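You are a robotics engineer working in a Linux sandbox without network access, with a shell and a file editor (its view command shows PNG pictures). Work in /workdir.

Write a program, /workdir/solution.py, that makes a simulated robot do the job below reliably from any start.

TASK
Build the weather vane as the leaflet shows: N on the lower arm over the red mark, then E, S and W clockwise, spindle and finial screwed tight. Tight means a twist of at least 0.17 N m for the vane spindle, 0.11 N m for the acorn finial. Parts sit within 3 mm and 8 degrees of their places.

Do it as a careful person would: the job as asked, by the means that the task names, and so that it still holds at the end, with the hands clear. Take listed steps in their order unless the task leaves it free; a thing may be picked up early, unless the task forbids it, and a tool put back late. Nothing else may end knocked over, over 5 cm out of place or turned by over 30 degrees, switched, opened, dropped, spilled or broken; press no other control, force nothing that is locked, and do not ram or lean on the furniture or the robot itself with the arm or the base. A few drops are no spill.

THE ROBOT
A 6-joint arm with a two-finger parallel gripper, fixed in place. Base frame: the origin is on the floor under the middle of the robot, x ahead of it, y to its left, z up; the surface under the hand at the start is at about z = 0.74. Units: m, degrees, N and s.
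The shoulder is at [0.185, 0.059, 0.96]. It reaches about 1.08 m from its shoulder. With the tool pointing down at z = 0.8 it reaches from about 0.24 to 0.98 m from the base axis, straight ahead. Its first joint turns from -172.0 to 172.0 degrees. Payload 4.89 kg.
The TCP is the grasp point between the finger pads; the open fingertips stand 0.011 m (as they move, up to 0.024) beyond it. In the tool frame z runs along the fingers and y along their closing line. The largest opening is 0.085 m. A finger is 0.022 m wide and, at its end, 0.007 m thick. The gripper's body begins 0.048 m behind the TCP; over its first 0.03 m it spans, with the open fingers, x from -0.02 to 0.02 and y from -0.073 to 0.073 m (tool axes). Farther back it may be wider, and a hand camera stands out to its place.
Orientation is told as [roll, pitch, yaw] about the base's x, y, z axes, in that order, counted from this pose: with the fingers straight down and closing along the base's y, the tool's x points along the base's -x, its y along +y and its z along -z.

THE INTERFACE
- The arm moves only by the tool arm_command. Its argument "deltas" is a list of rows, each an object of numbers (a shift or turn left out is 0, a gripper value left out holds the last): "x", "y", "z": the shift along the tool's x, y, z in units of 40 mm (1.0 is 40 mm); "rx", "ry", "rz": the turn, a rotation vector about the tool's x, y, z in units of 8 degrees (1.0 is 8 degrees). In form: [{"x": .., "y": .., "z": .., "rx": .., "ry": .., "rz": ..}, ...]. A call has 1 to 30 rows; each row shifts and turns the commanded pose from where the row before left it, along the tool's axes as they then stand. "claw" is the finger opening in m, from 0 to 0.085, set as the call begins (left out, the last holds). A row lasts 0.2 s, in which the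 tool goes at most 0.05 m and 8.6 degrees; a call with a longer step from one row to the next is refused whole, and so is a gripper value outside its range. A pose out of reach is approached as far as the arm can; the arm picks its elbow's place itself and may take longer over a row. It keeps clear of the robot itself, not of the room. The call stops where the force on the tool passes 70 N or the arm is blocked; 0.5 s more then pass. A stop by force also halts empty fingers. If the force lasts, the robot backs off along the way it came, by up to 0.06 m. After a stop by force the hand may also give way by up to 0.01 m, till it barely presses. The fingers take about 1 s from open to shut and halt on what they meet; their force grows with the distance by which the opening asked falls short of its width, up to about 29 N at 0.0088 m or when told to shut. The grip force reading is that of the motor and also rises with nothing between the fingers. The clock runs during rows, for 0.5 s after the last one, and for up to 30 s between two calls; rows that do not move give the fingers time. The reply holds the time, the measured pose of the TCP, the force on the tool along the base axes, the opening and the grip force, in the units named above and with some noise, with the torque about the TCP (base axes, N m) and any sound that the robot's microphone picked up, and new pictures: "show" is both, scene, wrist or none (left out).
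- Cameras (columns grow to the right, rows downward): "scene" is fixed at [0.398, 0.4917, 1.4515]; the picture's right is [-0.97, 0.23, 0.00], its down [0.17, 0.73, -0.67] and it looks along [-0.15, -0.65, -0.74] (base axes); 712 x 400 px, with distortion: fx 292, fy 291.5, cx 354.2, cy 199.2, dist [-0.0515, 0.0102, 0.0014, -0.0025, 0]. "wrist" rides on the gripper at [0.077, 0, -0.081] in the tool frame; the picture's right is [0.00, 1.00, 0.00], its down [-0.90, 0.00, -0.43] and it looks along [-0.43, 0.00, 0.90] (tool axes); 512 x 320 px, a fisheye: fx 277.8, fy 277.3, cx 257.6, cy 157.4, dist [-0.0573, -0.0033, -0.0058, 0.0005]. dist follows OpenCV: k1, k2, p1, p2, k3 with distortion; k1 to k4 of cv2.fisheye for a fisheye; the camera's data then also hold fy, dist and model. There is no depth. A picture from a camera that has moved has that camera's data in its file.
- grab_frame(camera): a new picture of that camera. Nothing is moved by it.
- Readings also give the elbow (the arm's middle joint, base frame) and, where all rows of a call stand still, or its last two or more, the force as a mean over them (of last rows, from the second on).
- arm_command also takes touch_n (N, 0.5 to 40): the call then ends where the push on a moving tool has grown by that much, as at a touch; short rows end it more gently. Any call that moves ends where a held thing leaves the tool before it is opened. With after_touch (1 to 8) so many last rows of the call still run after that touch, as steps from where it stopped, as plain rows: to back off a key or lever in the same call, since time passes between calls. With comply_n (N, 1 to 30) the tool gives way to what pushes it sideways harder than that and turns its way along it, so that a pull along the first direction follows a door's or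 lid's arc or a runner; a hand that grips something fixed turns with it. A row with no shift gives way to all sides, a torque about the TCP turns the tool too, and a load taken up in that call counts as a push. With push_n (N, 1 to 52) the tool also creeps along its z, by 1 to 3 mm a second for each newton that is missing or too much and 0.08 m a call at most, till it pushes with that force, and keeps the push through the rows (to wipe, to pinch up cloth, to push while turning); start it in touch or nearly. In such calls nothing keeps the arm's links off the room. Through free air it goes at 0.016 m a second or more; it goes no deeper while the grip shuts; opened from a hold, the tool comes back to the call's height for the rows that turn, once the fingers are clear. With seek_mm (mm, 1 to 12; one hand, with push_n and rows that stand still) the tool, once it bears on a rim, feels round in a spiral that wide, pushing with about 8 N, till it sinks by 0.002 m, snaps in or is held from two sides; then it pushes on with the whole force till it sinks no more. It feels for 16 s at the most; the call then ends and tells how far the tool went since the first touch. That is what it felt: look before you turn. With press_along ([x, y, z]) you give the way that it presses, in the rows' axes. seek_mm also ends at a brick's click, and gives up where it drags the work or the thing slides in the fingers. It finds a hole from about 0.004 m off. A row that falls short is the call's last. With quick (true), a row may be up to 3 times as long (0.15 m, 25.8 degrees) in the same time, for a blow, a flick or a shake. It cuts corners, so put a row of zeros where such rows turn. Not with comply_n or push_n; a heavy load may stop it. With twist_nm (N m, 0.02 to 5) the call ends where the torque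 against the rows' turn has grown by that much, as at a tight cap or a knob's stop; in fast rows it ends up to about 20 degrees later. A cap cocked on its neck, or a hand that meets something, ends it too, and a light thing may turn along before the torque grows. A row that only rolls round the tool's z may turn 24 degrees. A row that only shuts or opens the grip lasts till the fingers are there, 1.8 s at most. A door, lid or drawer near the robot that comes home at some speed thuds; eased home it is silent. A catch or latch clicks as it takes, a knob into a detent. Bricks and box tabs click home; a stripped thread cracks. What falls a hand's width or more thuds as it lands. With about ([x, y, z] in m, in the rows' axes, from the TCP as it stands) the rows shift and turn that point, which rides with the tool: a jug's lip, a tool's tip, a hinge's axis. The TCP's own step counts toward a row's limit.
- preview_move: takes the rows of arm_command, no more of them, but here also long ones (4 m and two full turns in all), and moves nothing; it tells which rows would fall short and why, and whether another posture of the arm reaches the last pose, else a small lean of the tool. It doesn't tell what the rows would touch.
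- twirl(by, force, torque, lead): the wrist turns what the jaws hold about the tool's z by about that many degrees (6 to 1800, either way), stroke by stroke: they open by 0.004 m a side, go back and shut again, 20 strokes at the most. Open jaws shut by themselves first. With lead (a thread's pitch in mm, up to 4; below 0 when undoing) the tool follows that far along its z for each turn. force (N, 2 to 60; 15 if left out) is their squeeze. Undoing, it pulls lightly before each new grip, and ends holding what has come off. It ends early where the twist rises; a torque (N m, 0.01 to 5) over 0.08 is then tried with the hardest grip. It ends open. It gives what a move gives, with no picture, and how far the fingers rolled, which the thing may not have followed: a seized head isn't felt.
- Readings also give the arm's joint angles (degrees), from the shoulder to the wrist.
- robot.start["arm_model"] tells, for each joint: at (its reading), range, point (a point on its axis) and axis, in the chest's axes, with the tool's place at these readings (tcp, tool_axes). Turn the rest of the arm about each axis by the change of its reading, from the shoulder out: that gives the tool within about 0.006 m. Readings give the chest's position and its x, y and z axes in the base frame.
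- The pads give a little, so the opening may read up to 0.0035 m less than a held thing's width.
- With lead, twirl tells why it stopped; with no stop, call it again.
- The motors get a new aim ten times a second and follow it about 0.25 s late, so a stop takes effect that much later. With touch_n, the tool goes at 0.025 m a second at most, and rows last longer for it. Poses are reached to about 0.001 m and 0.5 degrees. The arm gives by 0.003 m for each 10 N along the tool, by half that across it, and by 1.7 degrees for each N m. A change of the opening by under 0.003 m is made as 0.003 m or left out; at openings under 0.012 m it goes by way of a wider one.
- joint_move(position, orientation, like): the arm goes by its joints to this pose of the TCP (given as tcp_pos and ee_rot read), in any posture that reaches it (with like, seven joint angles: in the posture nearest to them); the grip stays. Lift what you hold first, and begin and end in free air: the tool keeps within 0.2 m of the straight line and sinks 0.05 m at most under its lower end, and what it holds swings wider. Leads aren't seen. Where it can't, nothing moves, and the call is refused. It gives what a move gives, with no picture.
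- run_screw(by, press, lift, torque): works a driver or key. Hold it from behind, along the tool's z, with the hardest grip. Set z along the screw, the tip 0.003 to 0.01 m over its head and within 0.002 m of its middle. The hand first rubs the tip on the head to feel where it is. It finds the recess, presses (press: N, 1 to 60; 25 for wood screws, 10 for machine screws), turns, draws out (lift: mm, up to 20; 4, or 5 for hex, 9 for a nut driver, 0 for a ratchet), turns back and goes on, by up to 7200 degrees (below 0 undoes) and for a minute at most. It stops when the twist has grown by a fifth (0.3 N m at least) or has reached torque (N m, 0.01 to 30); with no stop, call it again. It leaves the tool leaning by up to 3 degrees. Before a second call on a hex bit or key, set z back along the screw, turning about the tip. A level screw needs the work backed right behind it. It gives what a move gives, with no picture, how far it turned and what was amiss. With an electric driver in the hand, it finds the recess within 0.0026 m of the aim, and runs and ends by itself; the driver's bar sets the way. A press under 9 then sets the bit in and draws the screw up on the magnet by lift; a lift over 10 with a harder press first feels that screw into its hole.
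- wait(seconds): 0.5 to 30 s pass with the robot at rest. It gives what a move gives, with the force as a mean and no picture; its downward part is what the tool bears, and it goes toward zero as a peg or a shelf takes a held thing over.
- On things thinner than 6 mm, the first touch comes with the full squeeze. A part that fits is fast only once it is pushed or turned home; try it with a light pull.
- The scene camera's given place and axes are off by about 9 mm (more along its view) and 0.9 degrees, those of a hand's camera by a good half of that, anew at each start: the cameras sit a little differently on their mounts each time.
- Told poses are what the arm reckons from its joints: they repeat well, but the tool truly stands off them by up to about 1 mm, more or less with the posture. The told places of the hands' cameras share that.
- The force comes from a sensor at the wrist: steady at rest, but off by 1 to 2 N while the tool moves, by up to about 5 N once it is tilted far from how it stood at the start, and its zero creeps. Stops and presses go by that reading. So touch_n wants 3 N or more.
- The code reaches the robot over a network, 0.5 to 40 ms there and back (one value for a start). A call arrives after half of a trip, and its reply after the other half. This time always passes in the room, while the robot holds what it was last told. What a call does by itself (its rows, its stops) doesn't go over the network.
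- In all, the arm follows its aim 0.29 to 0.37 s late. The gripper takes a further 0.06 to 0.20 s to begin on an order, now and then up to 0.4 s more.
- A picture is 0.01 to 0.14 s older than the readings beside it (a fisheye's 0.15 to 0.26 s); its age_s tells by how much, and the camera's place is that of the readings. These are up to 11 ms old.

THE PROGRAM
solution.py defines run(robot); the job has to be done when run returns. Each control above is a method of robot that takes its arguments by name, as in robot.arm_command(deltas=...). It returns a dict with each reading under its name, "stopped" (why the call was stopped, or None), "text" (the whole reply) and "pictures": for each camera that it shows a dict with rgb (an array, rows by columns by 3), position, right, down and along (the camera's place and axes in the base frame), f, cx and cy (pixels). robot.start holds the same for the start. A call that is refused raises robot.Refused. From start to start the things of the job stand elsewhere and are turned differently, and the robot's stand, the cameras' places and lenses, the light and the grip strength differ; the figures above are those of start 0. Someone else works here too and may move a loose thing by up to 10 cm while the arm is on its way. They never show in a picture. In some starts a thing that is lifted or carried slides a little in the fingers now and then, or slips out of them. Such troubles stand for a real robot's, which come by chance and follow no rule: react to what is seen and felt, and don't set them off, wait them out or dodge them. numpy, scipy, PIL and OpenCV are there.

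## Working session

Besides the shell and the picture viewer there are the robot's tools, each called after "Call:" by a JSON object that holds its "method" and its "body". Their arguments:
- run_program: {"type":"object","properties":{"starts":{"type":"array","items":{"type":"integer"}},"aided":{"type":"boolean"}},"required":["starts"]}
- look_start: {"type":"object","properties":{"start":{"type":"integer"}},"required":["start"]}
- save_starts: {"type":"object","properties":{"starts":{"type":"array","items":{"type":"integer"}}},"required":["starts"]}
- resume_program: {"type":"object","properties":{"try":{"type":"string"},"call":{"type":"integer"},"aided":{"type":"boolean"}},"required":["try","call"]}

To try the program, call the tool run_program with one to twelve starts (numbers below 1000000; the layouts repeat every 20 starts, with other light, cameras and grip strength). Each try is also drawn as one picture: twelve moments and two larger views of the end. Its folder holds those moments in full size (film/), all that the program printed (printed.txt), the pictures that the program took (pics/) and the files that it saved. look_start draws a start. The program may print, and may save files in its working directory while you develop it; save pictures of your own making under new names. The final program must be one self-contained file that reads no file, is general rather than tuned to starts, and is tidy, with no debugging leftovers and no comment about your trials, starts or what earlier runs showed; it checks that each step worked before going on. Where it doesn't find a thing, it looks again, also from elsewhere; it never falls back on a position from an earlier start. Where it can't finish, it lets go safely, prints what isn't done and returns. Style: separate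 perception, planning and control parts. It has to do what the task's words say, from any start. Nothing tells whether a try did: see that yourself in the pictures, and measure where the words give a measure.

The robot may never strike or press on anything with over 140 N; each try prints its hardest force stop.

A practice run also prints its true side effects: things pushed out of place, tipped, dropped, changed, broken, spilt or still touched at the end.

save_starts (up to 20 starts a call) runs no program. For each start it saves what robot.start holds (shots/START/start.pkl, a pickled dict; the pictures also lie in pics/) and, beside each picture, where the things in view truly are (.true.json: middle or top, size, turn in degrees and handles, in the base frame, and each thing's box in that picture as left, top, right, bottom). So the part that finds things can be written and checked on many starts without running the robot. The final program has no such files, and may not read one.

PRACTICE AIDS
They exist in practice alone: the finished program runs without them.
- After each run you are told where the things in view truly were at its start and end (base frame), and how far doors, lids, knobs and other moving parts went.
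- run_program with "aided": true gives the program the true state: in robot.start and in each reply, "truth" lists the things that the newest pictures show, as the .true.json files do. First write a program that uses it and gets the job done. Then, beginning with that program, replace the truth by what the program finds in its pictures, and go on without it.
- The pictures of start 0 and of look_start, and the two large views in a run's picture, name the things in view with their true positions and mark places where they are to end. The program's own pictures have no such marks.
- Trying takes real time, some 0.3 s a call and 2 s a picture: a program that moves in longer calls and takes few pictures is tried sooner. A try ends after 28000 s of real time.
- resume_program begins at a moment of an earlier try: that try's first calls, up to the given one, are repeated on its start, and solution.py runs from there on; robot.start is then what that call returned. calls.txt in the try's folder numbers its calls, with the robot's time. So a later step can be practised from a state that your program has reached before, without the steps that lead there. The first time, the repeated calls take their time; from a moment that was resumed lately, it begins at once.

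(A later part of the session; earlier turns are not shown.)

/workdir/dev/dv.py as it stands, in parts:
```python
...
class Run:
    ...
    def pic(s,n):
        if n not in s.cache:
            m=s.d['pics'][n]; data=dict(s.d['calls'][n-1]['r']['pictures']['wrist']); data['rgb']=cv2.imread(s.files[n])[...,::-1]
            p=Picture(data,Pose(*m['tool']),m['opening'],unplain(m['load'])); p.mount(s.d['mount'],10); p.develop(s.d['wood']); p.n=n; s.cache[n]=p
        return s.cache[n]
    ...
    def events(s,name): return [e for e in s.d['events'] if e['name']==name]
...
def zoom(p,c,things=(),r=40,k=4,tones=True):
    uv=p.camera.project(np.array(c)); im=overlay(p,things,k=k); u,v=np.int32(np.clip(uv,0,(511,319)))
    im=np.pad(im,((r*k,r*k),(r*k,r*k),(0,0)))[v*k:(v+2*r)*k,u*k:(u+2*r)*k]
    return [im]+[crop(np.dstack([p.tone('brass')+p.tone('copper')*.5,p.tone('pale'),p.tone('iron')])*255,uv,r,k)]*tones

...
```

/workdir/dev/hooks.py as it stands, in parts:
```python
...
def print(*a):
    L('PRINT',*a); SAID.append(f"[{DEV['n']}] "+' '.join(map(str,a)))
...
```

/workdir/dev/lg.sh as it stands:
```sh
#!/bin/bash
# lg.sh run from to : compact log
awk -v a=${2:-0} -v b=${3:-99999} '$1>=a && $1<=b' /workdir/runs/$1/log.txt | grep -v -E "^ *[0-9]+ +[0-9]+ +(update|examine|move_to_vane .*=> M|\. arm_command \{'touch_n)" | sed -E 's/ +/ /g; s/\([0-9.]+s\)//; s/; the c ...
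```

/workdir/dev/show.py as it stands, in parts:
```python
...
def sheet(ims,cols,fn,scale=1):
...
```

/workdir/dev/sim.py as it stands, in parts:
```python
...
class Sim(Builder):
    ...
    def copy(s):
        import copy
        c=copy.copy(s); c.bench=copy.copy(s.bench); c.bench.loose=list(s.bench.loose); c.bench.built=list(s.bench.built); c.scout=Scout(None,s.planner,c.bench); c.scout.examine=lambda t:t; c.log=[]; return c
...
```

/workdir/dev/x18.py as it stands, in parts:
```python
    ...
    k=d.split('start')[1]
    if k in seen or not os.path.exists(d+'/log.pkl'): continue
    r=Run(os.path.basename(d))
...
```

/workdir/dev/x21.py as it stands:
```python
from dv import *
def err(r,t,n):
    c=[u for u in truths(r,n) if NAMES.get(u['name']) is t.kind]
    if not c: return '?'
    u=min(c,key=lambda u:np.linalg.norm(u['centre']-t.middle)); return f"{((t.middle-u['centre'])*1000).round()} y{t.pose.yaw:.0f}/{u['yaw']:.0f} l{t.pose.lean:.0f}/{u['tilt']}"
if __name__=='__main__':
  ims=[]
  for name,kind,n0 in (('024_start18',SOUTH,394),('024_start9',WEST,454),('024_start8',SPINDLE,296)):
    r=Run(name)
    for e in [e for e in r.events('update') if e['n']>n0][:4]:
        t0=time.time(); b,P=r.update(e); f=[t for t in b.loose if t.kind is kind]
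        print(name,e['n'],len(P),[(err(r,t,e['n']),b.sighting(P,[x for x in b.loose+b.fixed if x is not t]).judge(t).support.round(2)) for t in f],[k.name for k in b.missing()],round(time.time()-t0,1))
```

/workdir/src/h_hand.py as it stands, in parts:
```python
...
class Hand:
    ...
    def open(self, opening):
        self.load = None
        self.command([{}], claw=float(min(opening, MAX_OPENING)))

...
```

View /workdir/pics/a.png

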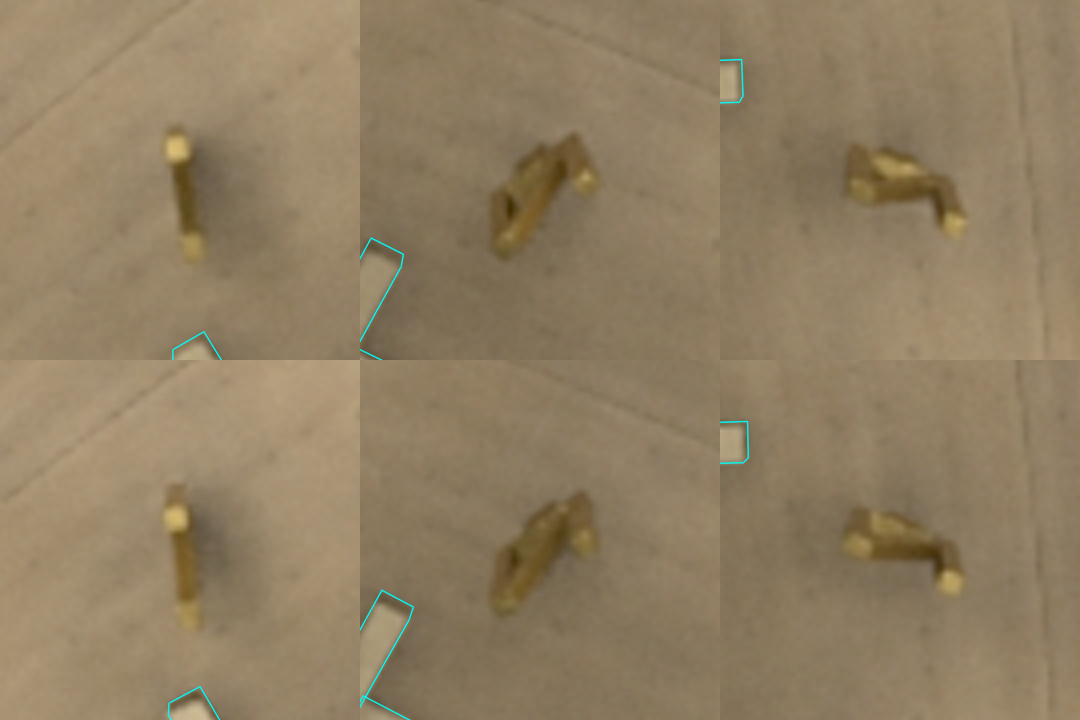

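```bash
cd /workdir/dev && export OMP_NUM_THREADS=1 && ./lg.sh 027_start50 100 300 200 | grep -v -E "track_foot|look_around|recover|complete"; cat ../runs/027_start50/printed.txt | head; grep PRINT ../runs/027_start50/log.txt
```

```text
 103 233 found large copper ball@[267, -691, 21]y-4l0<err[-1.2, -0.9, 0.0] y20 l0>
 103 233 pick large copper ball@[267, -691, 21]y-4l0<err[-1.2, -0.9, 0.0] y20 l0> G(P[266.8, -690.9, 764.9]y85.9l180 w48/66 c0.0)
 105 238 last_look large copper ball@[267, -691, 21]y-4l0<err[-1.2, -0.9, 0.0] y20 l0> pic105 => P[0.2, -0.3, -0.0]y-0.0l0 
 107 242 feel P[267.1, -691.2, 764.9]y85.9l180 5 => True P[267.0, -691.5, 764.3]y85.6l180[-0.1, -0.2, 0.7] 
 110 246 . {'claw': 0.0} [0.267, -0.6913, 0.7647] w 0.0477 F [0.1, -0.2, 0.4] 
 111 248 insert large copper ball M(G(P[266.8, -690.9, 764.9]y85.9l180 w48/66 c0.0) -> P[511.9, -406.6, 774.2]y36.8l0 s21)
 112 253 . {} [0.4875, -0.4557, 0.9103] w 0.0033 F [-0.4, -0.4, 0.5] heard: thud | the held thing left the tool
 112 253 PRINT The large copper ball: the large copper ball left the fingers.
 120 267 found large copper ball@[306, -466, 21]y0l0<err[-3.2, -1.5, -3.0] y167 l141>
 120 267 found small copper ball@[403, -597, 14]y0l0<err[-1.0, -1.4, 0.0] y-102 l0>
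 124 278 found large copper ball@[308, -465, 24]y-27l90<err[-0.8, -0.3, -0.0] y167 l141>
 124 278 move_to_vane large copper ball@[308, -465, 24]y-27l90<err[-0.8, -0.3, -0.0] y167 l141> large copper ball => None 
 124 278 set_aside large copper ball@[308, -465, 24]y-27l90<err[-0.8, -0.3, -0.0] y167 l141>
 124 278 pick large copper ball@[308, -465, 24]y-27l90<err[-0.8, -0.3, -0.0] y167 l141> G(P[307.0, -467.8, 766.8]y62.8l135 w48/66 c4.6)
 126 284 last_look large copper ball@[308, -465, 24]y-27l90<err[-0.8, -0.3, -0.0] y167 l141> pic126 => P[-0.2, 0.1, -0.0]y0.0l0 
 128 288 feel P[306.8, -467.7, 766.8]y62.8l135 5 => True P[306.7, -467.4, 766.7]y62.8l135[-1.0, -0.5, -1.2] 
 129 290 . {'claw': 0.0} [0.3068, -0.4676, 0.7669] w 0.0474 F [-1.1, -0.7, -1.4] 
 130 292 put_down M(G(P[307.0, -467.8, 766.8]y62.8l135 w48/66 c4.6) -> P[239.5, -512.0, 740.0]y-27.2l0 s0)
 132 300 feel P[240.8, -509.5, 759.8]y62.8l135 3.5 => False P[240.9, -510.2, 766.6]y63.0l135[-0.7, -2.1, -1.6] 
 138 311 found large copper ball@[230, -508, 21]y1l0<err[0.4, -0.4, -2.0] y132 l60>
 138 311 pick large copper ball@[230, -508, 21]y1l0<err[0.4, -0.4, -2.0] y132 l60> G(P[230.4, -508.4, 764.9]y91.1l180 w48/66 c0.0)
 140 315 last_look large copper ball@[230, -508, 21]y1l0<err[0.4, -0.4, -2.0] y132 l60> pic140 => P[-0.5, -1.1, 0.0]y0.0l0 
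 142 320 feel P[229.9, -509.4, 764.9]y91.1l180 5 => True P[230.0, -509.3, 764.1]y91.1l180[0.0, -0.8, 0.5] 
 145 324 . {'claw': 0.0} [0.2301, -0.5095, 0.7651] w 0.0474 F [0.1, -0.7, 0.5] 
 146 326 insert large copper ball M(G(P[230.4, -508.4, 764.9]y91.1l180 w48/66 c0.0) -> P[511.9, -406.6, 774.2]y36.8l0 s21)
 151 336 feel P[511.9, -405.9, 818.6]y127.0l180 4 => False P[511.7, -406.1, 890.5]y127.0l180[0.3, -0.9, -2.1] 
 152 353 . {'push_n': 6, 'seek_mm': 4} [0.5128, -0.4069, 0.8904] w 0.0474 F [0.3, 1.4, 3.9] the tool went since the first touch: [0.0009, -0.0008, -0.0001]
 159 361 feel P[511.6, -406.7, 818.6]y127.1l180 4 => False P[511.7, -406.9, 890.6]y127.1l180[0.1, -0.8, -1.7] 
 160 378 . {'push_n': 6, 'seek_mm': 4} [0.5124, -0.4077, 0.8904] w 0.0474 F [1.3, 0.2, 0.5] the tool went since the first touch: [0.0009, -0.0009, -0.0001]
 165 385 feel P[511.7, -406.3, 818.6]y126.7l180 4 => False P[511.9, -406.4, 890.2]y126.7l180[0.2, -1.2, -2.2] 
 166 402 . {'push_n': 6, 'seek_mm': 4} [0.5128, -0.4074, 0.8901] w 0.0474 F [0.1, 1.3, 3.5] the tool went since the first touch: [0.0009, -0.0008, -0.0001]
 167 404 PRINT The large copper ball: it would not go home.
 167 404 put_back
 167 404 put_down M(G(P[512.7, -407.9, 913.5]y126.6l180 w47/65 c0.0) -> P[299.5, -512.0, 740.0]y36.6l0 s0)
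 169 412 feel P[299.5, -512.0, 760.9]y126.6l180 3.5 => False P[299.9, -512.0, 764.5]y126.6l180[0.0, -1.1, -2.8] 
 175 424 found large copper ball@[300, -511, 21]y36l0<err[-0.1, -0.7, -2.0] y166 l60>
 175 424 pick large copper ball@[300, -511, 21]y36l0<err[-0.1, -0.7, -2.0] y166 l60> G(P[299.9, -510.7, 764.9]y96.4l180 w48/66 c0.0)
 177 428 last_look large copper ball@[300, -511, 21]y36l0<err[-0.1, -0.7, -2.0] y166 l60> pic177 => P[-0.1, -1.0, 0.0]y-0.0l0 
 179 433 feel P[299.8, -511.7, 764.9]y96.4l180 5 => True P[300.0, -511.3, 765.4]y96.4l180[-0.1, -0.7, 0.2] 
 184 438 . {'claw': 0.0} [0.2992, -0.5125, 0.7648] w 0.0477 F [-0.3, -0.6, 0.3] 
 185 440 insert large copper ball M(G(P[299.9, -510.7, 764.9]y96.4l180 w48/66 c0.0) -> P[512.0, -406.5, 774.2]y67.0l0 s21)
 189 449 feel P[511.8, -406.4, 818.6]y126.9l180 4 => False P[511.9, -406.8, 890.5]y126.8l180[-0.1, -0.6, -2.0] 
 190 466 . {'push_n': 6, 'seek_mm': 4} [0.5127, -0.4075, 0.8903] w 0.0477 F [0.4, 2.2, 3.6] the tool went since the first touch: [0.0009, -0.0008, -0.0001]
 195 473 feel P[511.5, -406.8, 818.6]y127.2l180 4 => False P[511.9, -406.9, 890.3]y127.2l180[0.1, 0.1, -2.1] 
 196 490 . {'push_n': 6, 'seek_mm': 4} [0.5122, -0.4057, 0.8902] w 0.0474 F [-1.7, 1.2, 3.9] the tool went since the first touch: [0.0005, 0.0011, -0.0001]
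 201 496 feel P[512.3, -406.7, 818.6]y127.1l180 4 => False P[512.1, -406.9, 890.0]y127.1l180[0.0, -0.5, -1.8] 
 202 514 . {'push_n': 6, 'seek_mm': 4} [0.5131, -0.4056, 0.8899] w 0.0474 F [-2.3, 0.9, 3.8] the tool went since the first touch: [0.0006, 0.001, -0.0001]
 203 515 PRINT The large copper ball: it would not go home.
 203 515 put_back
 203 515 put_down M(G(P[513.9, -406.0, 913.2]y126.6l180 w47/65 c0.0) -> P[299.5, -512.0, 740.0]y66.6l0 s0)
 205 524 feel P[299.5, -512.0, 760.9]y126.6l180 3.5 => False P[299.3, -512.0, 764.3]y126.7l180[-0.2, -0.2, -2.6] 
 211 535 found large copper ball@[298, -510, 24]y-158l90<err[-1.0, -0.2, 1.0] y-164 l60>
 211 535 move_to_vane large copper ball@[298, -510, 24]y-158l90<err[-1.0, -0.2, 1.0] y-164 l60> large copper ball => None 
 211 535 set_aside large copper ball@[298, -510, 24]y-158l90<err[-1.0, -0.2, 1.0] y-164 l60>
 211 535 pick large copper ball@[298, -510, 24]y-158l90<err[-1.0, -0.2, 1.0] y-164 l60> G(P[297.0, -507.6, 766.8]y112.2l135 w48/66 c6.3)
 213 540 last_look large copper ball@[298, -510, 24]y-158l90<err[-1.0, -0.2, 1.0] y-164 l60> pic213 => P[0.7, 0.3, -0.0]y0.0l0 
 215 544 feel P[297.8, -507.2, 766.8]y112.3l135 5 => True P[297.0, -507.2, 767.0]y112.2l135[-1.0, 0.3, -1.5] 
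 217 547 . {'claw': 0.0} [0.2978, -0.5069, 0.767] w 0.0466 F [-1.1, -0.1, 1.3] 
 218 549 put_down M(G(P[297.0, -507.6, 766.8]y112.2l135 w48/66 c6.3) -> P[299.5, -512.0, 740.0]y-157.8l0 s0)
 219 553 . {} [0.3022, -0.5163, 0.8065] w 0.0 F [-0.2, -2.2, 2.0] the held thing left the tool
 219 553 PRINT The large copper ball: the large copper ball left the fingers.
 227 568 found large copper ball@[293, -497, 21]y-3l0<err[-1.4, -0.8, -2.0] y-165 l80>
 231 578 found large copper ball@[293, -497, 21]y3l0<err[-0.7, -0.9, -2.0] y-165 l80>
 231 578 pick large copper ball@[293, -497, 21]y3l0<err[-0.7, -0.9, -2.0] y-165 l80> G(P[293.3, -496.9, 764.9]y107.6l180 w48/66 c0.0)
 233 582 last_look large copper ball@[293, -497, 21]y3l0<err[-0.7, -0.9, -2.0] y-165 l80> pic233 => P[0.4, -0.6, 0.0]y-0.0l0 
 235 586 feel P[293.7, -497.6, 764.9]y107.6l180 5 => True P[293.2, -497.3, 765.0]y107.8l180[0.0, -0.1, 0.5] 
 236 589 . {'claw': 0.0} [0.2932, -0.4972, 0.765] w 0.0462 F [-0.1, 0.2, 0.7] 
 237 590 insert large copper ball M(G(P[293.3, -496.9, 764.9]y107.6l180 w48/66 c0.0) -> P[511.9, -406.6, 774.2]y22.0l0 s21)
 245 603 feel P[511.7, -406.4, 818.6]y127.1l180 4 => False P[511.8, -406.7, 890.5]y127.1l180[0.2, -0.3, -1.9] 
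 246 620 . {'push_n': 6, 'seek_mm': 4} [0.5128, -0.405, 0.8905] w 0.0462 F [-1.5, -0.2, 0.7] the tool went since the first touch: [0.001, 0.0014, -0.0001]
 253 628 feel P[511.9, -406.8, 818.6]y126.8l180 4 => False P[512.0, -407.0, 890.6]y126.8l180[0.5, -0.2, -2.2] 
 254 645 . {'push_n': 6, 'seek_mm': 4} [0.5129, -0.4059, 0.8903] w 0.0462 F [-2.2, -1.2, 3.2] the tool went since the first touch: [0.0008, 0.0013, 0.0]
 263 655 feel P[512.2, -405.9, 818.6]y126.9l180 4 => False P[512.4, -406.2, 890.2]y126.9l180[0.4, -0.1, -2.2] 
 264 672 . {'push_n': 6, 'seek_mm': 4} [0.5131, -0.405, 0.8901] w 0.0459 F [-2.0, -0.7, 3.4] the tool went since the first touch: [0.0004, 0.0011, 0.0]
 265 674 PRINT The large copper ball: it would not go home.
 265 674 put_back
 265 674 put_down M(G(P[514.1, -405.0, 913.7]y127.2l180 w46/64 c0.0) -> P[299.5, -512.0, 740.0]y22.2l0 s0)
 267 682 feel P[299.5, -512.0, 760.9]y127.2l180 3.5 => False P[299.4, -512.6, 764.8]y127.2l180[0.4, -0.2, -2.4] 
 273 694 found large copper ball@[299, -512, 24]y-148l90<err[-0.5, -0.5, 1.0] y-149 l80>
 273 694 move_to_vane large copper ball@[299, -512, 24]y-148l90<err[-0.5, -0.5, 1.0] y-149 l80> large copper ball => None 
 273 694 set_aside large copper ball@[299, -512, 24]y-148l90<err[-0.5, -0.5, 1.0] y-149 l80>
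 273 694 pick large copper ball@[299, -512, 24]y-148l90<err[-0.5, -0.5, 1.0] y-149 l80> G(P[298.0, -509.2, 766.8]y-58.2l135 w48/66 c5.0)
 276 704 last_look large copper ball@[299, -512, 24]y-148l90<err[-0.5, -0.5, 1.0] y-149 l80> pic276 => P[2.8, 2.2, -0.0]y-0.4l0 
 278 708 feel P[297.3, -509.0, 766.8]y-58.6l135 5 => True P[297.0, -509.3, 767.0]y-58.7l135[-0.9, 0.9, -2.2] 
 279 710 . {'claw': 0.0} [0.2972, -0.5092, 0.7671] w 0.0466 F [-0.7, 1.1, -2.1] 
 280 712 put_down M(G(P[298.0, -509.2, 766.8]y-58.2l135 w48/66 c5.0) -> P[269.5, -512.0, 740.0]y-13.2l0 s0)
 283 723 feel P[270.1, -509.3, 759.8]y76.8l135 3.5 => False P[269.9, -510.1, 767.0]y76.9l135[-0.7, -1.3, -3.3] 
 289 734 found large copper ball@[271, -510, 21]y0l0<err[0.1, -1.0, -0.0] y-24 l180>
 289 734 pick large copper ball@[271, -510, 21]y0l0<err[0.1, -1.0, -0.0] y-24 l180> G(P[271.1, -510.0, 764.9]y105.3l180 w48/66 c0.0)
 291 739 last_look large copper ball@[271, -510, 21]y0l0<err[0.1, -1.0, -0.0] y-24 l180> pic291 => P[0.2, 0.2, -0.0]y-0.0l0 
 293 743 feel P[271.3, -509.8, 764.9]y105.3l180 5 => True P[271.1, -509.6, 765.5]y105.1l180[0.0, 0.2, 0.2] 
 295 746 . {'claw': 0.0} [0.2709, -0.5097, 0.7648] w 0.0474 F [0.2, 0.3, 0.4] 
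 296 748 insert large copper ball M(G(P[271.1, -510.0, 764.9]y105.3l180 w48/66 c0.0) -> P[512.1, -406.5, 774.2]y22.0l0 s21)
built 16 calls 803 pics 212 2472s; [112] The large copper ball: the large copper ball left the fingers. / [167] The large copper ball: it would not go home. / [203] The large copper ball: it would not go home. / [219] The large copper ball: the large copper ball left the fingers. / [265] The large copper ball: it would not go home. / [335] The compass arm: the compass arm is no longer where it was. / [349] The compass arm: the comp
 112    253 PRINT The large copper ball: the large copper ball left the fingers.
 167    404 PRINT The large copper ball: it would not go home.
 203    515 PRINT The large copper ball: it would not go home.
 219    553 PRINT The large copper ball: the large copper ball left the fingers.
 265    674 PRINT The large copper ball: it would not go home.
 335    839 PRINT The compass arm: the compass arm is no longer where it was.
 349    872 PRINT The compass arm: the compass arm is no longer where it was.
 803   2216 PRINT The weather vane is built.
```

```bash
cd /workdir/dev && export OMP_NUM_THREADS=1 && cat > x32.py <<'EOF'
from x21 import *
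import pickle
# collect ball sightings: (run, event n, kind, truth)
cases=[]
for d in sorted(glob.glob('/workdir/runs/02[0-9]_*')):
    name=os.path.basename(d)
    if not os.path.exists(d+'/log.pkl') or name.startswith('026'): continue
    r=Run(name)
    for e in r.events('update'):
        if len(e['args'])>2 and len(e['args'][2])==1 and 'ball' in e['args'][2][0][0]:
            k=e['args'][2][0][0]; T=[t for c in r.d['calls'][e['n']-3:e['n']] for t in c['r'].get('truth') or [] if t['name']==k]
            if T: cases.append((name,e['n'],k,T[-1]['tilt'],T[-1]['yaw'],T[-1]['centre'],e['args'][0]))
pickle.dump(cases,open('balls.pkl','wb'))
print(len(cases),[(c[0][2:],c[1],c[2][0],c[3]) for c in cases if c[3] not in (0,)])
ims=[]; R={}
for c in [c for c in cases if c[3] not in (0,180)][:22]+[c for c in cases if c[3] in (0,180)][::12][:6]:
    r=R.setdefault(c[0],Run(c[0]))
    for n in c[6][:2]:
        im=zoom(r.pic(n),c[5],[],r=36,k=2,tones=False)[0].copy(); cv2.putText(im,str(c[3]),(2,14),0,0.5,(255,255,255)); ims.append(im)
sheet(ims,8,'a.png')
EOF
python x32.py
```

```text
114 [('4_start10', 426, 's', 180), ('4_start8', 117, 'l', 180), ('4_start9', 160, 's', 141), ('7_start50', 124, 'l', 141), ('7_start50', 138, 'l', 60), ('7_start50', 175, 'l', 60), ('7_start50', 211, 'l', 60), ('7_start50', 231, 'l', 80), ('7_start50', 273, 'l', 80), ('7_start50', 289, 'l', 180)]
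```

View /workdir/pics/a.png

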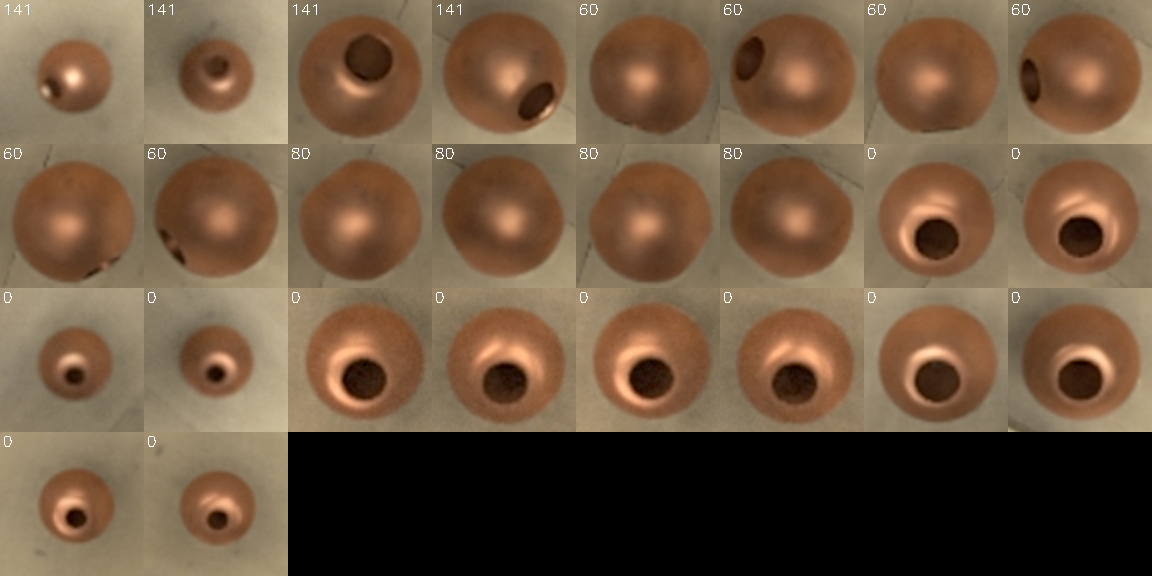

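```bash
cd /workdir && wc -l src/* && cat src/a_base* src/b_kit* src/c_camera*
```

```text
   111 src/a_base.py
   269 src/b_kit.py
    29 src/c_camera.py
   227 src/d_see.py
   298 src/e_find.py
   139 src/f_bench.py
   417 src/g_plan.py
   146 src/h_hand.py
   170 src/i_scout.py
   424 src/j_job.py
  2230 total
"""Builds the weather vane of the leaflet with a six-joint arm and its hand camera.

The file has five parts: geometry and the kit's shapes, perception, planning, control, and the job itself.
Lengths are in metres and angles in degrees; the kit's drawings are written in millimetres.
"""
from collections import Counter
from contextlib import suppress
from dataclasses import dataclass, replace
from functools import cached_property, lru_cache
from itertools import product

import cv2
import numpy as np
from scipy.spatial import ConvexHull, cKDTree
from scipy.spatial.transform import Rotation

# ======================================================================================================================
# Geometry
# ======================================================================================================================

MM = 0.001
TABLE_Z = 0.74
X, Y, UP = np.eye(3)
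FINGERS_DOWN = np.diag([-1.0, 1.0, -1.0])


def unit(v):
    return v / (np.linalg.norm(v, axis=-1, keepdims=True) + 1e-12)


def wrap(angle):
    return (angle + 180.0) % 360.0 - 180.0


def heading(angle):
    return np.array([np.cos(np.radians(angle)), np.sin(np.radians(angle)), 0.0])


def bearing(v):
    return float(np.degrees(np.arctan2(v[1], v[0])))


def angle_between(a, b):
    return float(np.degrees(np.arccos(np.clip(unit(a) @ unit(b), -1.0, 1.0))))


def turn(rotvec):
    """Rotation matrix of a rotation vector in degrees."""
    return cv2.Rodrigues(np.radians(np.asarray(rotvec, float)))[0]


def rotvec_of(rotation):
    return Rotation.from_matrix(rotation).as_rotvec(degrees=True)


def swing(a, b):
    """Rotation vector of the shortest turn from direction a to direction b."""
    return unit(np.cross(a, b)) * angle_between(a, b)


class Pose:
    """A rigid placement: position p and rotation matrix R."""

    def __init__(self, p=(0.0, 0.0, 0.0), R=None):
        self.p = np.array(p, float)
        self.R = np.eye(3) if R is None else R

    def __mul__(self, other):
        return Pose(self.p + self.R @ other.p, self.R @ other.R)

    def __call__(self, points):
        return np.asarray(points) @ self.R.T + self.p

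    def inverse(self):
        return Pose(-self.R.T @ self.p, self.R.T)

    def shifted(self, shift):
        return Pose(self.p + shift, self.R)

    def raised(self, height):
        return self.shifted(UP * height)

    def turned(self, rotvec, about=None):
        about = self.p if about is None else about
        R = turn(rotvec)
        return Pose(about + R @ (self.p - about), R @ self.R)

    def gap(self, other):
        """Distance and angle to another pose."""
        return float(np.linalg.norm(self.p - other.p)), float(np.linalg.norm(rotvec_of(self.R.T @ other.R)))

    @property
    def yaw(self):
        return bearing(self.R[:, 0])

    @property
    def lean(self):
        return angle_between(self.R[:, 2], UP)


def upright(p, yaw=0.0):
    return Pose(p, turn(UP * yaw))


def quarters(pose):
    return [pose.turned(UP * angle) for angle in (0, 90, 180, 270)]


def hand_rotation(yaw, tilt=0.0):
    """Fingers down, the camera behind them as seen along yaw; a positive tilt swings the fingers away from it."""
    return turn(UP * yaw) @ turn(Y * -tilt) @ FINGERS_DOWN


# ======================================================================================================================
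# The kit: every part is a set of convex pieces, with its origin at the bottom of its hole or tenon and z up as built
# ======================================================================================================================

def lathe(*profile, sides=24):
    """Solid of revolution through (radius, height) pairs."""
    return np.vstack([[heading(a) * r + UP * z for a in np.arange(sides) * 360 / sides] for r, z in profile]) * MM


def block(xs, ys, zs):
    return np.array(list(product(xs, ys, zs)), float) * MM


def plate(outline, thickness):
    """Upright plate with an outline in x and z."""
    return np.array([(x, y, z) for x, z in outline for y in (-thickness / 2, thickness / 2)], float) * MM


def ball(radius, height):
    heights = radius * np.sin(np.linspace(-1, 1, 11) * np.arcsin(height / 2 / radius))
    return lathe(*[(np.sqrt(radius ** 2 - z ** 2), z + height / 2) for z in heights])


def letter(*strokes):
    """A letter on its bar and tenon; each stroke is a convex outline in x and z."""
    return [block((-6, 6), (-3, 3), (0, 16)), block((-17, 17), (-3, 3), (16, 20))] + [plate(s, 6) for s in strokes]


def bar(x0, x1, z0, z1):
    return list(product((x0, x1), (z0, z1)))


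def slant(x0, z0, x1, z1, half):
    return [(x0 - half, z0), (x0 + half, z0), (x1 - half, z1), (x1 + half, z1)]


def bent(*spine):
    """Strokes, 6 mm wide, along a curved line."""
    spine = np.array(spine, float)
    side = unit(np.gradient(spine, axis=0))[:, ::-1] * (3, -3)
    return [np.vstack([spine[i:i + 2] + side[i:i + 2], spine[i:i + 2] - side[i:i + 2]]) for i in range(len(spine) - 1)]


def skin(piece, spacing):
    """Points that cover the surface of a convex piece about evenly."""
    points = []
    for a, b, c in piece[ConvexHull(piece).simplices]:
        n = int(max(np.linalg.norm(b - a), np.linalg.norm(c - a), np.linalg.norm(c - b)) / spacing * 2) + 1
        u, v = np.triu_indices(n + 1)
        points.append(a + np.outer(u, b - a) / n + np.outer(n - v, c - a) / n)
    points = np.vstack([piece] + points)
    return points[np.unique(np.round(points / spacing), axis=0, return_index=True)[1]]


@dataclass(frozen=True)
class Grip:
    """Where the pads take a part (mm): the point between them, their closing line, the width there, and how far the
    fingertips should reach past that point. In a loose grip the part may turn to a smaller width."""
    point: tuple
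    axis: tuple
    width: float
    depth: float
    loose: bool = False


@dataclass(eq=False)
class Kind:
    """A sort of part. Its rests are the turns about its x axis in which it can lie on the table, its tips those from
    which it falls to a more upright rest. Its handles are grips that only serve to drag it. Its last pieces may be
    polished, and then mirror what is around them."""
    name: str
    tone: str
    pieces: list
    grips: tuple = ()
    rests: tuple = (0,)
    tips: tuple = ()
    handles: tuple = ()
    round: bool = False
    polished: int = 0
    spacing: float = 3 * MM

    @cached_property
    def cloud(self):
        return np.vstack([skin(piece, self.spacing) for piece in self.pieces])

    @cached_property
    def corners(self):
        return np.vstack(self.pieces)

    @cached_property
    def middle(self):
        return (self.corners.min(0) + self.corners.max(0)) / 2

    @cached_property
    def radius(self):
        return float(np.linalg.norm(self.corners - self.middle, axis=1).max())

    def resting(self, rest, place=(0.0, 0.0), yaw=0.0):
        """The pose in which the part lies on the table with its middle over the place."""
        R = turn(UP * yaw) @ turn(X * rest)
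        p = np.array([place[0], place[1], 0.0]) - R @ self.middle
        p[2] = TABLE_Z - (self.corners @ R[2]).min()
        return Pose(p, R)


@dataclass(eq=False)
class Thing:
    kind: Kind
    pose: Pose

    @property
    def middle(self):
        return self.pose(self.kind.middle)

    @property
    def cloud(self):
        return self.pose(self.kind.cloud)

    @property
    def bottom(self):
        return float(self.pose(self.kind.corners)[:, 2].min())

    @property
    def rest(self):
        """The rest of its kind that is nearest to how it lies."""
        return min(self.kind.rests, key=lambda rest: angle_between(turn(X * rest)[2], self.pose.R[2]))


def round_part(name, tone, pieces, grip, rests, tips=()):
    height, width, depth = grip
    return Kind(name, tone, pieces, (Grip((0, 0, height), Y, width, depth),), rests, tips, round=True)


def letter_part(name, pieces, aside, *edge_grips):
    """A letter is taken by its faces, off-centre if a pad could wedge between its strokes; lying flat, by its edges."""
    grips = Grip((aside, 0, 48), Y, 6, 12), Grip((0, 0, 18), X, 34, 1.8), *edge_grips
    return Kind(name, "brass", pieces, grips, (0, 90, -90))


PLATE = np.array([heading(quarter + a) * 14 + heading(quarter + 45) * 54 * np.sqrt(2) + UP * z
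                  for quarter in (0, 90, 180, 270) for a in range(0, 91, 18) for z in (0, 12)]) * MM
POST = Kind("post", "iron", [lathe((7.8, 12), (7.8, 92)), block((-5.5, 5.5), (-5.5, 5.5), (92, 106)),
                             lathe((4, 106), (4, 125), sides=12)])
FOOT = Kind("foot", "iron", [PLATE, *POST.pieces], spacing=4 * MM)
MARK = Kind("red mark", "copper", [np.array([(x, y, z) for x, y in ((35, -15.5), (35, 15.5), (65, 0))
                                             for z in (12, 12.3)]) * MM])
SKIRT = round_part("iron skirt", "iron", [lathe((26, 0), (26, 6), (21, 10), (13, 15)), lathe((13, 15), (12.5, 22))],
                   (3.5, 52, 2.3), (0, 180, 130), (45,))
LARGE_BALL = round_part("large copper ball", "copper", [ball(24, 42)], (21, 48, 17), (0, 90))
COLLAR = round_part("wide brass collar", "brass", [lathe((12, 0), (14.5, 4), (14.5, 11), (12, 15))],
                    (7.5, 29, 6), (0, 90))
ARM = Kind("compass arm", "iron", [block((-94, 94), (-11, 11), (0, 8)), block((94, 116), (-8.5, 8.5), (0, 20)),
                                   block((-116, -94), (-8.5, 8.5), (0, 20))],
           (Grip((0, 0, 4), Y, 22, 2.8), Grip((0, 5, 4), UP, 8, 2)), (0, 90, 180), (50, 140),
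           tuple(grip for end in (-1, 1) for grip in (
               Grip((75 * end, 0, 4), Y, 22, 2.8), Grip((75 * end, 5, 4), UP, 8, 2),
               Grip((105 * end, 0, 19.5), X, 22, 1.5))))
WASHER = round_part("iron washer", "iron", [lathe((15.6, 0), (15.6, 8))], (4, 31, 2.8), (0,))
SPINDLE = Kind("spindle", "iron", [lathe((12, 0), (12, 30)), lathe((4, 30), (4, 98), sides=12),
                                   lathe((3, 98), (3, 107), sides=12)],
               (Grip((0, 0, 51), Y, 8, 11), Grip((0, 0, 20), Y, 24, 7)), (0, 90), round=True, polished=2)
NORTH = letter_part("letter N", letter(bar(-17, -11, 20, 63), bar(11, 17, 20, 63), slant(13.3, 20, -13.3, 63, 3.7)),
                    4, Grip((0, 0, 40), X, 34, 1.8))
EAST = letter_part("letter E", letter(bar(-17, -11, 20, 63), bar(-11, 17, 20, 26), bar(-11, 11.5, 38.5, 44.5),
                                      bar(-11, 17, 57, 63)), 0, Grip((-2.75, 0, 41.5), X, 28.5, 1.8))
SOUTH = letter_part("letter S", letter(*bent((12, 55), (7, 59), (0, 60), (-7, 59), (-12, 55.5), (-13, 50), (-10, 45),
                                             (10, 38), (13, 33), (12, 27), (7, 23.5), (0, 23), (-7, 24), (-12, 28))),
                    0, Grip((-0.5, 0, 54.5), X, 30, 1.8))
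WEST = letter_part("letter W", letter(slant(-10.5, 20, -21.3, 63, 3.2), slant(-10.5, 20, 0, 54, 3.2),
                                      slant(10.5, 20, 0, 54, 3.2), slant(10.5, 20, 21.3, 63, 3.2)),
                   0, Grip((0, 0, 45), X, 44, 1.8))
SMALL_BALL = round_part("small copper ball", "copper", [ball(16, 28)], (14, 32, 11), (0, 90))
RING = round_part("small brass ring", "brass", [lathe((8, 0), (10, 2.5), (10, 5.5), (8, 8))], (4, 20, 2.8), (0,))
ARROW = Kind("vane arrow", "iron",
             [lathe((10, 0), (10, 26)), lathe((3, -100), (3, 108), sides=10) @ turn(Y * 90).T + UP * 13 * MM,
              plate([(107, 1.5), (107, 24.5), (150, 13)], 4),
              plate([(-90, 15), (-50, 15), (-50, 20), (-60, 27), (-80, 27), (-90, 20)], 4),
              plate(bar(-80, -60, 27, 42), 4), plate([(-84, 42), (-54, 42), (-40, 50), (-40, 56), (-107, 56)], 4)],
             (Grip((0, 0, 16), Y, 20, 10), Grip((0, 0, 23), X, 20, 3), Grip((-24, 0, 13), UP, 6, 7),
              Grip((24, 0, 13), UP, 6, 7)), (0, 90, -90),
             handles=(Grip((55, 0, 13), UP, 6, 3), Grip((90, 0, 13), UP, 6, 3), Grip((-66, 0, 33), UP, 46, 1.5)))
FINIAL = round_part("acorn finial", "brass",
                    [lathe((8, 0), (9, 1.5), (9, 4), (7, 10)),
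                     lathe((7, 10), (10, 13), (11.6, 16.5), (12, 20), (11, 24), (8.5, 28.5), (5.5, 32.5)),
                     lathe((5.5, 32.5), (0.7, 41))], (19.5, 24, 7), (0, 83, 115))
LETTERS = (NORTH, SOUTH, EAST, WEST)
RACK = Kind("letter rack", "pale", [block((-140, 140), (-30, 30), (0, 24))], spacing=4 * MM)
RACK_SLOTS = [Pose((x * MM, 0, 9 * MM)) for x in (-105, -35, 35, 105)]
FIXTURES = (RACK,
            Kind("peg block", "pale", [block((-50, 50), (-30, 30), (0, 12)), lathe((4, 12), (4, 32), sides=8)]),
            Kind("cradle", "pale", [block((54, 66), (-50, 50), (0, 12)), block((-66, -54), (-50, 50), (0, 12)),
                                    block((-54, 54), (-12, 12), (0, 4))]))
LEAFLET = Kind("leaflet", "white", [np.array([(x, y + s * 0.47, 15 + s * 0.883) for x in (-210, 210)
                                              for y in (0, 8) for s in (0, 300)]) * MM], spacing=10 * MM)

# The gripper in the tool frame, as boxes (low corner, high corner).
EYE = Pose((0.077, 0.0, -0.081), np.array([(0, 1, 0), (-0.9026, 0, -0.4305), (-0.4305, 0, 0.9026)]).T)
MAX_OPENING = 0.085


def fingertip(opening):
    """How far the fingertips stand beyond the TCP."""
    return float(np.interp(opening / MM, (0, 12, 25, 40, 55, 70, 85), (23.8, 24.4, 24, 22.4, 19.6, 15.9, 10.5))) * MM


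@lru_cache(maxsize=256)
def finger_boxes(opening):
    inner, tip = opening / 2 / MM, fingertip(opening) / MM
    right = np.array([((-11, inner, tip - 8), (11, inner + 7.5, tip)),
                      ((-11, inner, tip - 38), (11, inner + 13, tip - 8)),
                      ((-14, inner + 2, tip - 52), (14, inner + 30, tip - 39)),
                      ((-19, inner + 8, -60), (19, inner * 0.6 + 48, tip - 50))]) * MM
    left = right * (1, -1, 1)
    return np.sort(np.vstack([right, left]), axis=1)


@lru_cache(maxsize=256)
def hand_boxes(opening):
    span, knuckles = 67 + 7 * opening / MAX_OPENING, 78 + 20 * opening / MAX_OPENING
    body = [((-20, -span, -knuckles), (20, span, -48)), ((-20, -44, -107), (20, 44, -78)),
            ((-39, -39, -160), (39, 39, -107)), ((-46, -46, -300), (46, 46, -160))]
    fittings = [((62, -17, -125), (107, 17, -79)), ((39, -8, -137), (70, 8, -108)), ((-61, -22, -129), (-32, 22, -83))]
    return np.vstack([finger_boxes(opening), np.array(body + fittings) * MM])


@dataclass(frozen=True)
class Step:
    """One part of the leaflet (mm over the table): the height of its seat, the height at which it meets its post or
    socket, where it stands and how it is turned against the red mark, and for a screw the twist that is tight."""
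    kind: Kind
    seat: float
    entry: float
    place: tuple = (0, 0)
    yaw: float = 0.0
    tight: float = 0.0

    def thing(self, foot):
        return Thing(self.kind, foot * upright(np.array([*self.place, self.seat]) * MM, self.yaw))

    def goals(self, foot):
        """All poses of the part that look the same."""
        pose = self.thing(foot).pose
        spacing = 15 if self.kind.round else 180 if self.kind is ARM else 360
        return [pose.turned(UP * spin) for spin in range(0, 360, spacing)]


STEPS = (Step(SKIRT, 12, 125), Step(LARGE_BALL, 34, 125), Step(COLLAR, 76, 125),
         Step(ARM, 92, 125), Step(ARM, 100, 125, yaw=90), Step(WASHER, 108, 125), Step(SPINDLE, 116, 125, tight=0.17),
         Step(NORTH, 97, 112, (105, 0)), Step(SOUTH, 97, 112, (-105, 0)),
         Step(EAST, 105, 120, (0, -105), 90), Step(WEST, 105, 120, (0, 105), 90),
         Step(SMALL_BALL, 146, 223), Step(RING, 174, 223), Step(ARROW, 182, 223), Step(RING, 208, 223),
         Step(FINIAL, 216, 223, tight=0.11))


@dataclass(frozen=True)
class Play:
    """A kind of part that can turn on the vane, and the turn that is left alone. To set it straight, the fingertips
    close to the opening about one of the spots (mm)."""
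    kind: Kind
    allowed: float
    spots: tuple
    opening: float


ARM_PLAY = Play(ARM, 0.7, ((-105, 0, 10), (105, 0, 10)), 16)
STRAIGHTEN_AFTER = {SPINDLE: [ARM_PLAY], WEST: [ARM_PLAY],
                    FINIAL: [replace(ARM_PLAY, allowed=1.1), Play(ARROW, 3.0, ((58, 0, 5), (80, 0, 5)), 8)]}


# ======================================================================================================================
# Perception
# ======================================================================================================================

class Camera:
    """The hand's fisheye as it stood for one picture."""

    def __init__(self, picture):
        u, _, v = np.linalg.svd(np.array([picture["right"], picture["down"], picture["along"]], float).T)
        self.told = self.pose = Pose(picture["position"], u @ v)
        self.focal = np.array([picture["f"], picture["fy"]], float)
        self.middle = np.array([picture["cx"], picture["cy"]], float)
        self.dist = np.array(picture["dist"], float)

    def correct(self, mount):
        """Applies the mount's error: a shift and a rotation vector in the camera's own axes."""
        self.pose = self.told * Pose(mount[:3], turn(mount[3:]))

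    def project(self, points):
        return self.project_local((np.asarray(points) - self.pose.p) @ self.pose.R)

    def project_local(self, q):
        radius = np.hypot(q[..., 0], q[..., 1]) + 1e-12
        angle = np.minimum(np.arctan2(radius, q[..., 2]), 1.25)
        a2, k = angle * angle, self.dist
        scale = angle * (1 + a2 * (k[0] + a2 * (k[1] + a2 * (k[2] + a2 * k[3])))) / radius
        return q[..., :2] * scale[..., None] * self.focal + self.middle
```

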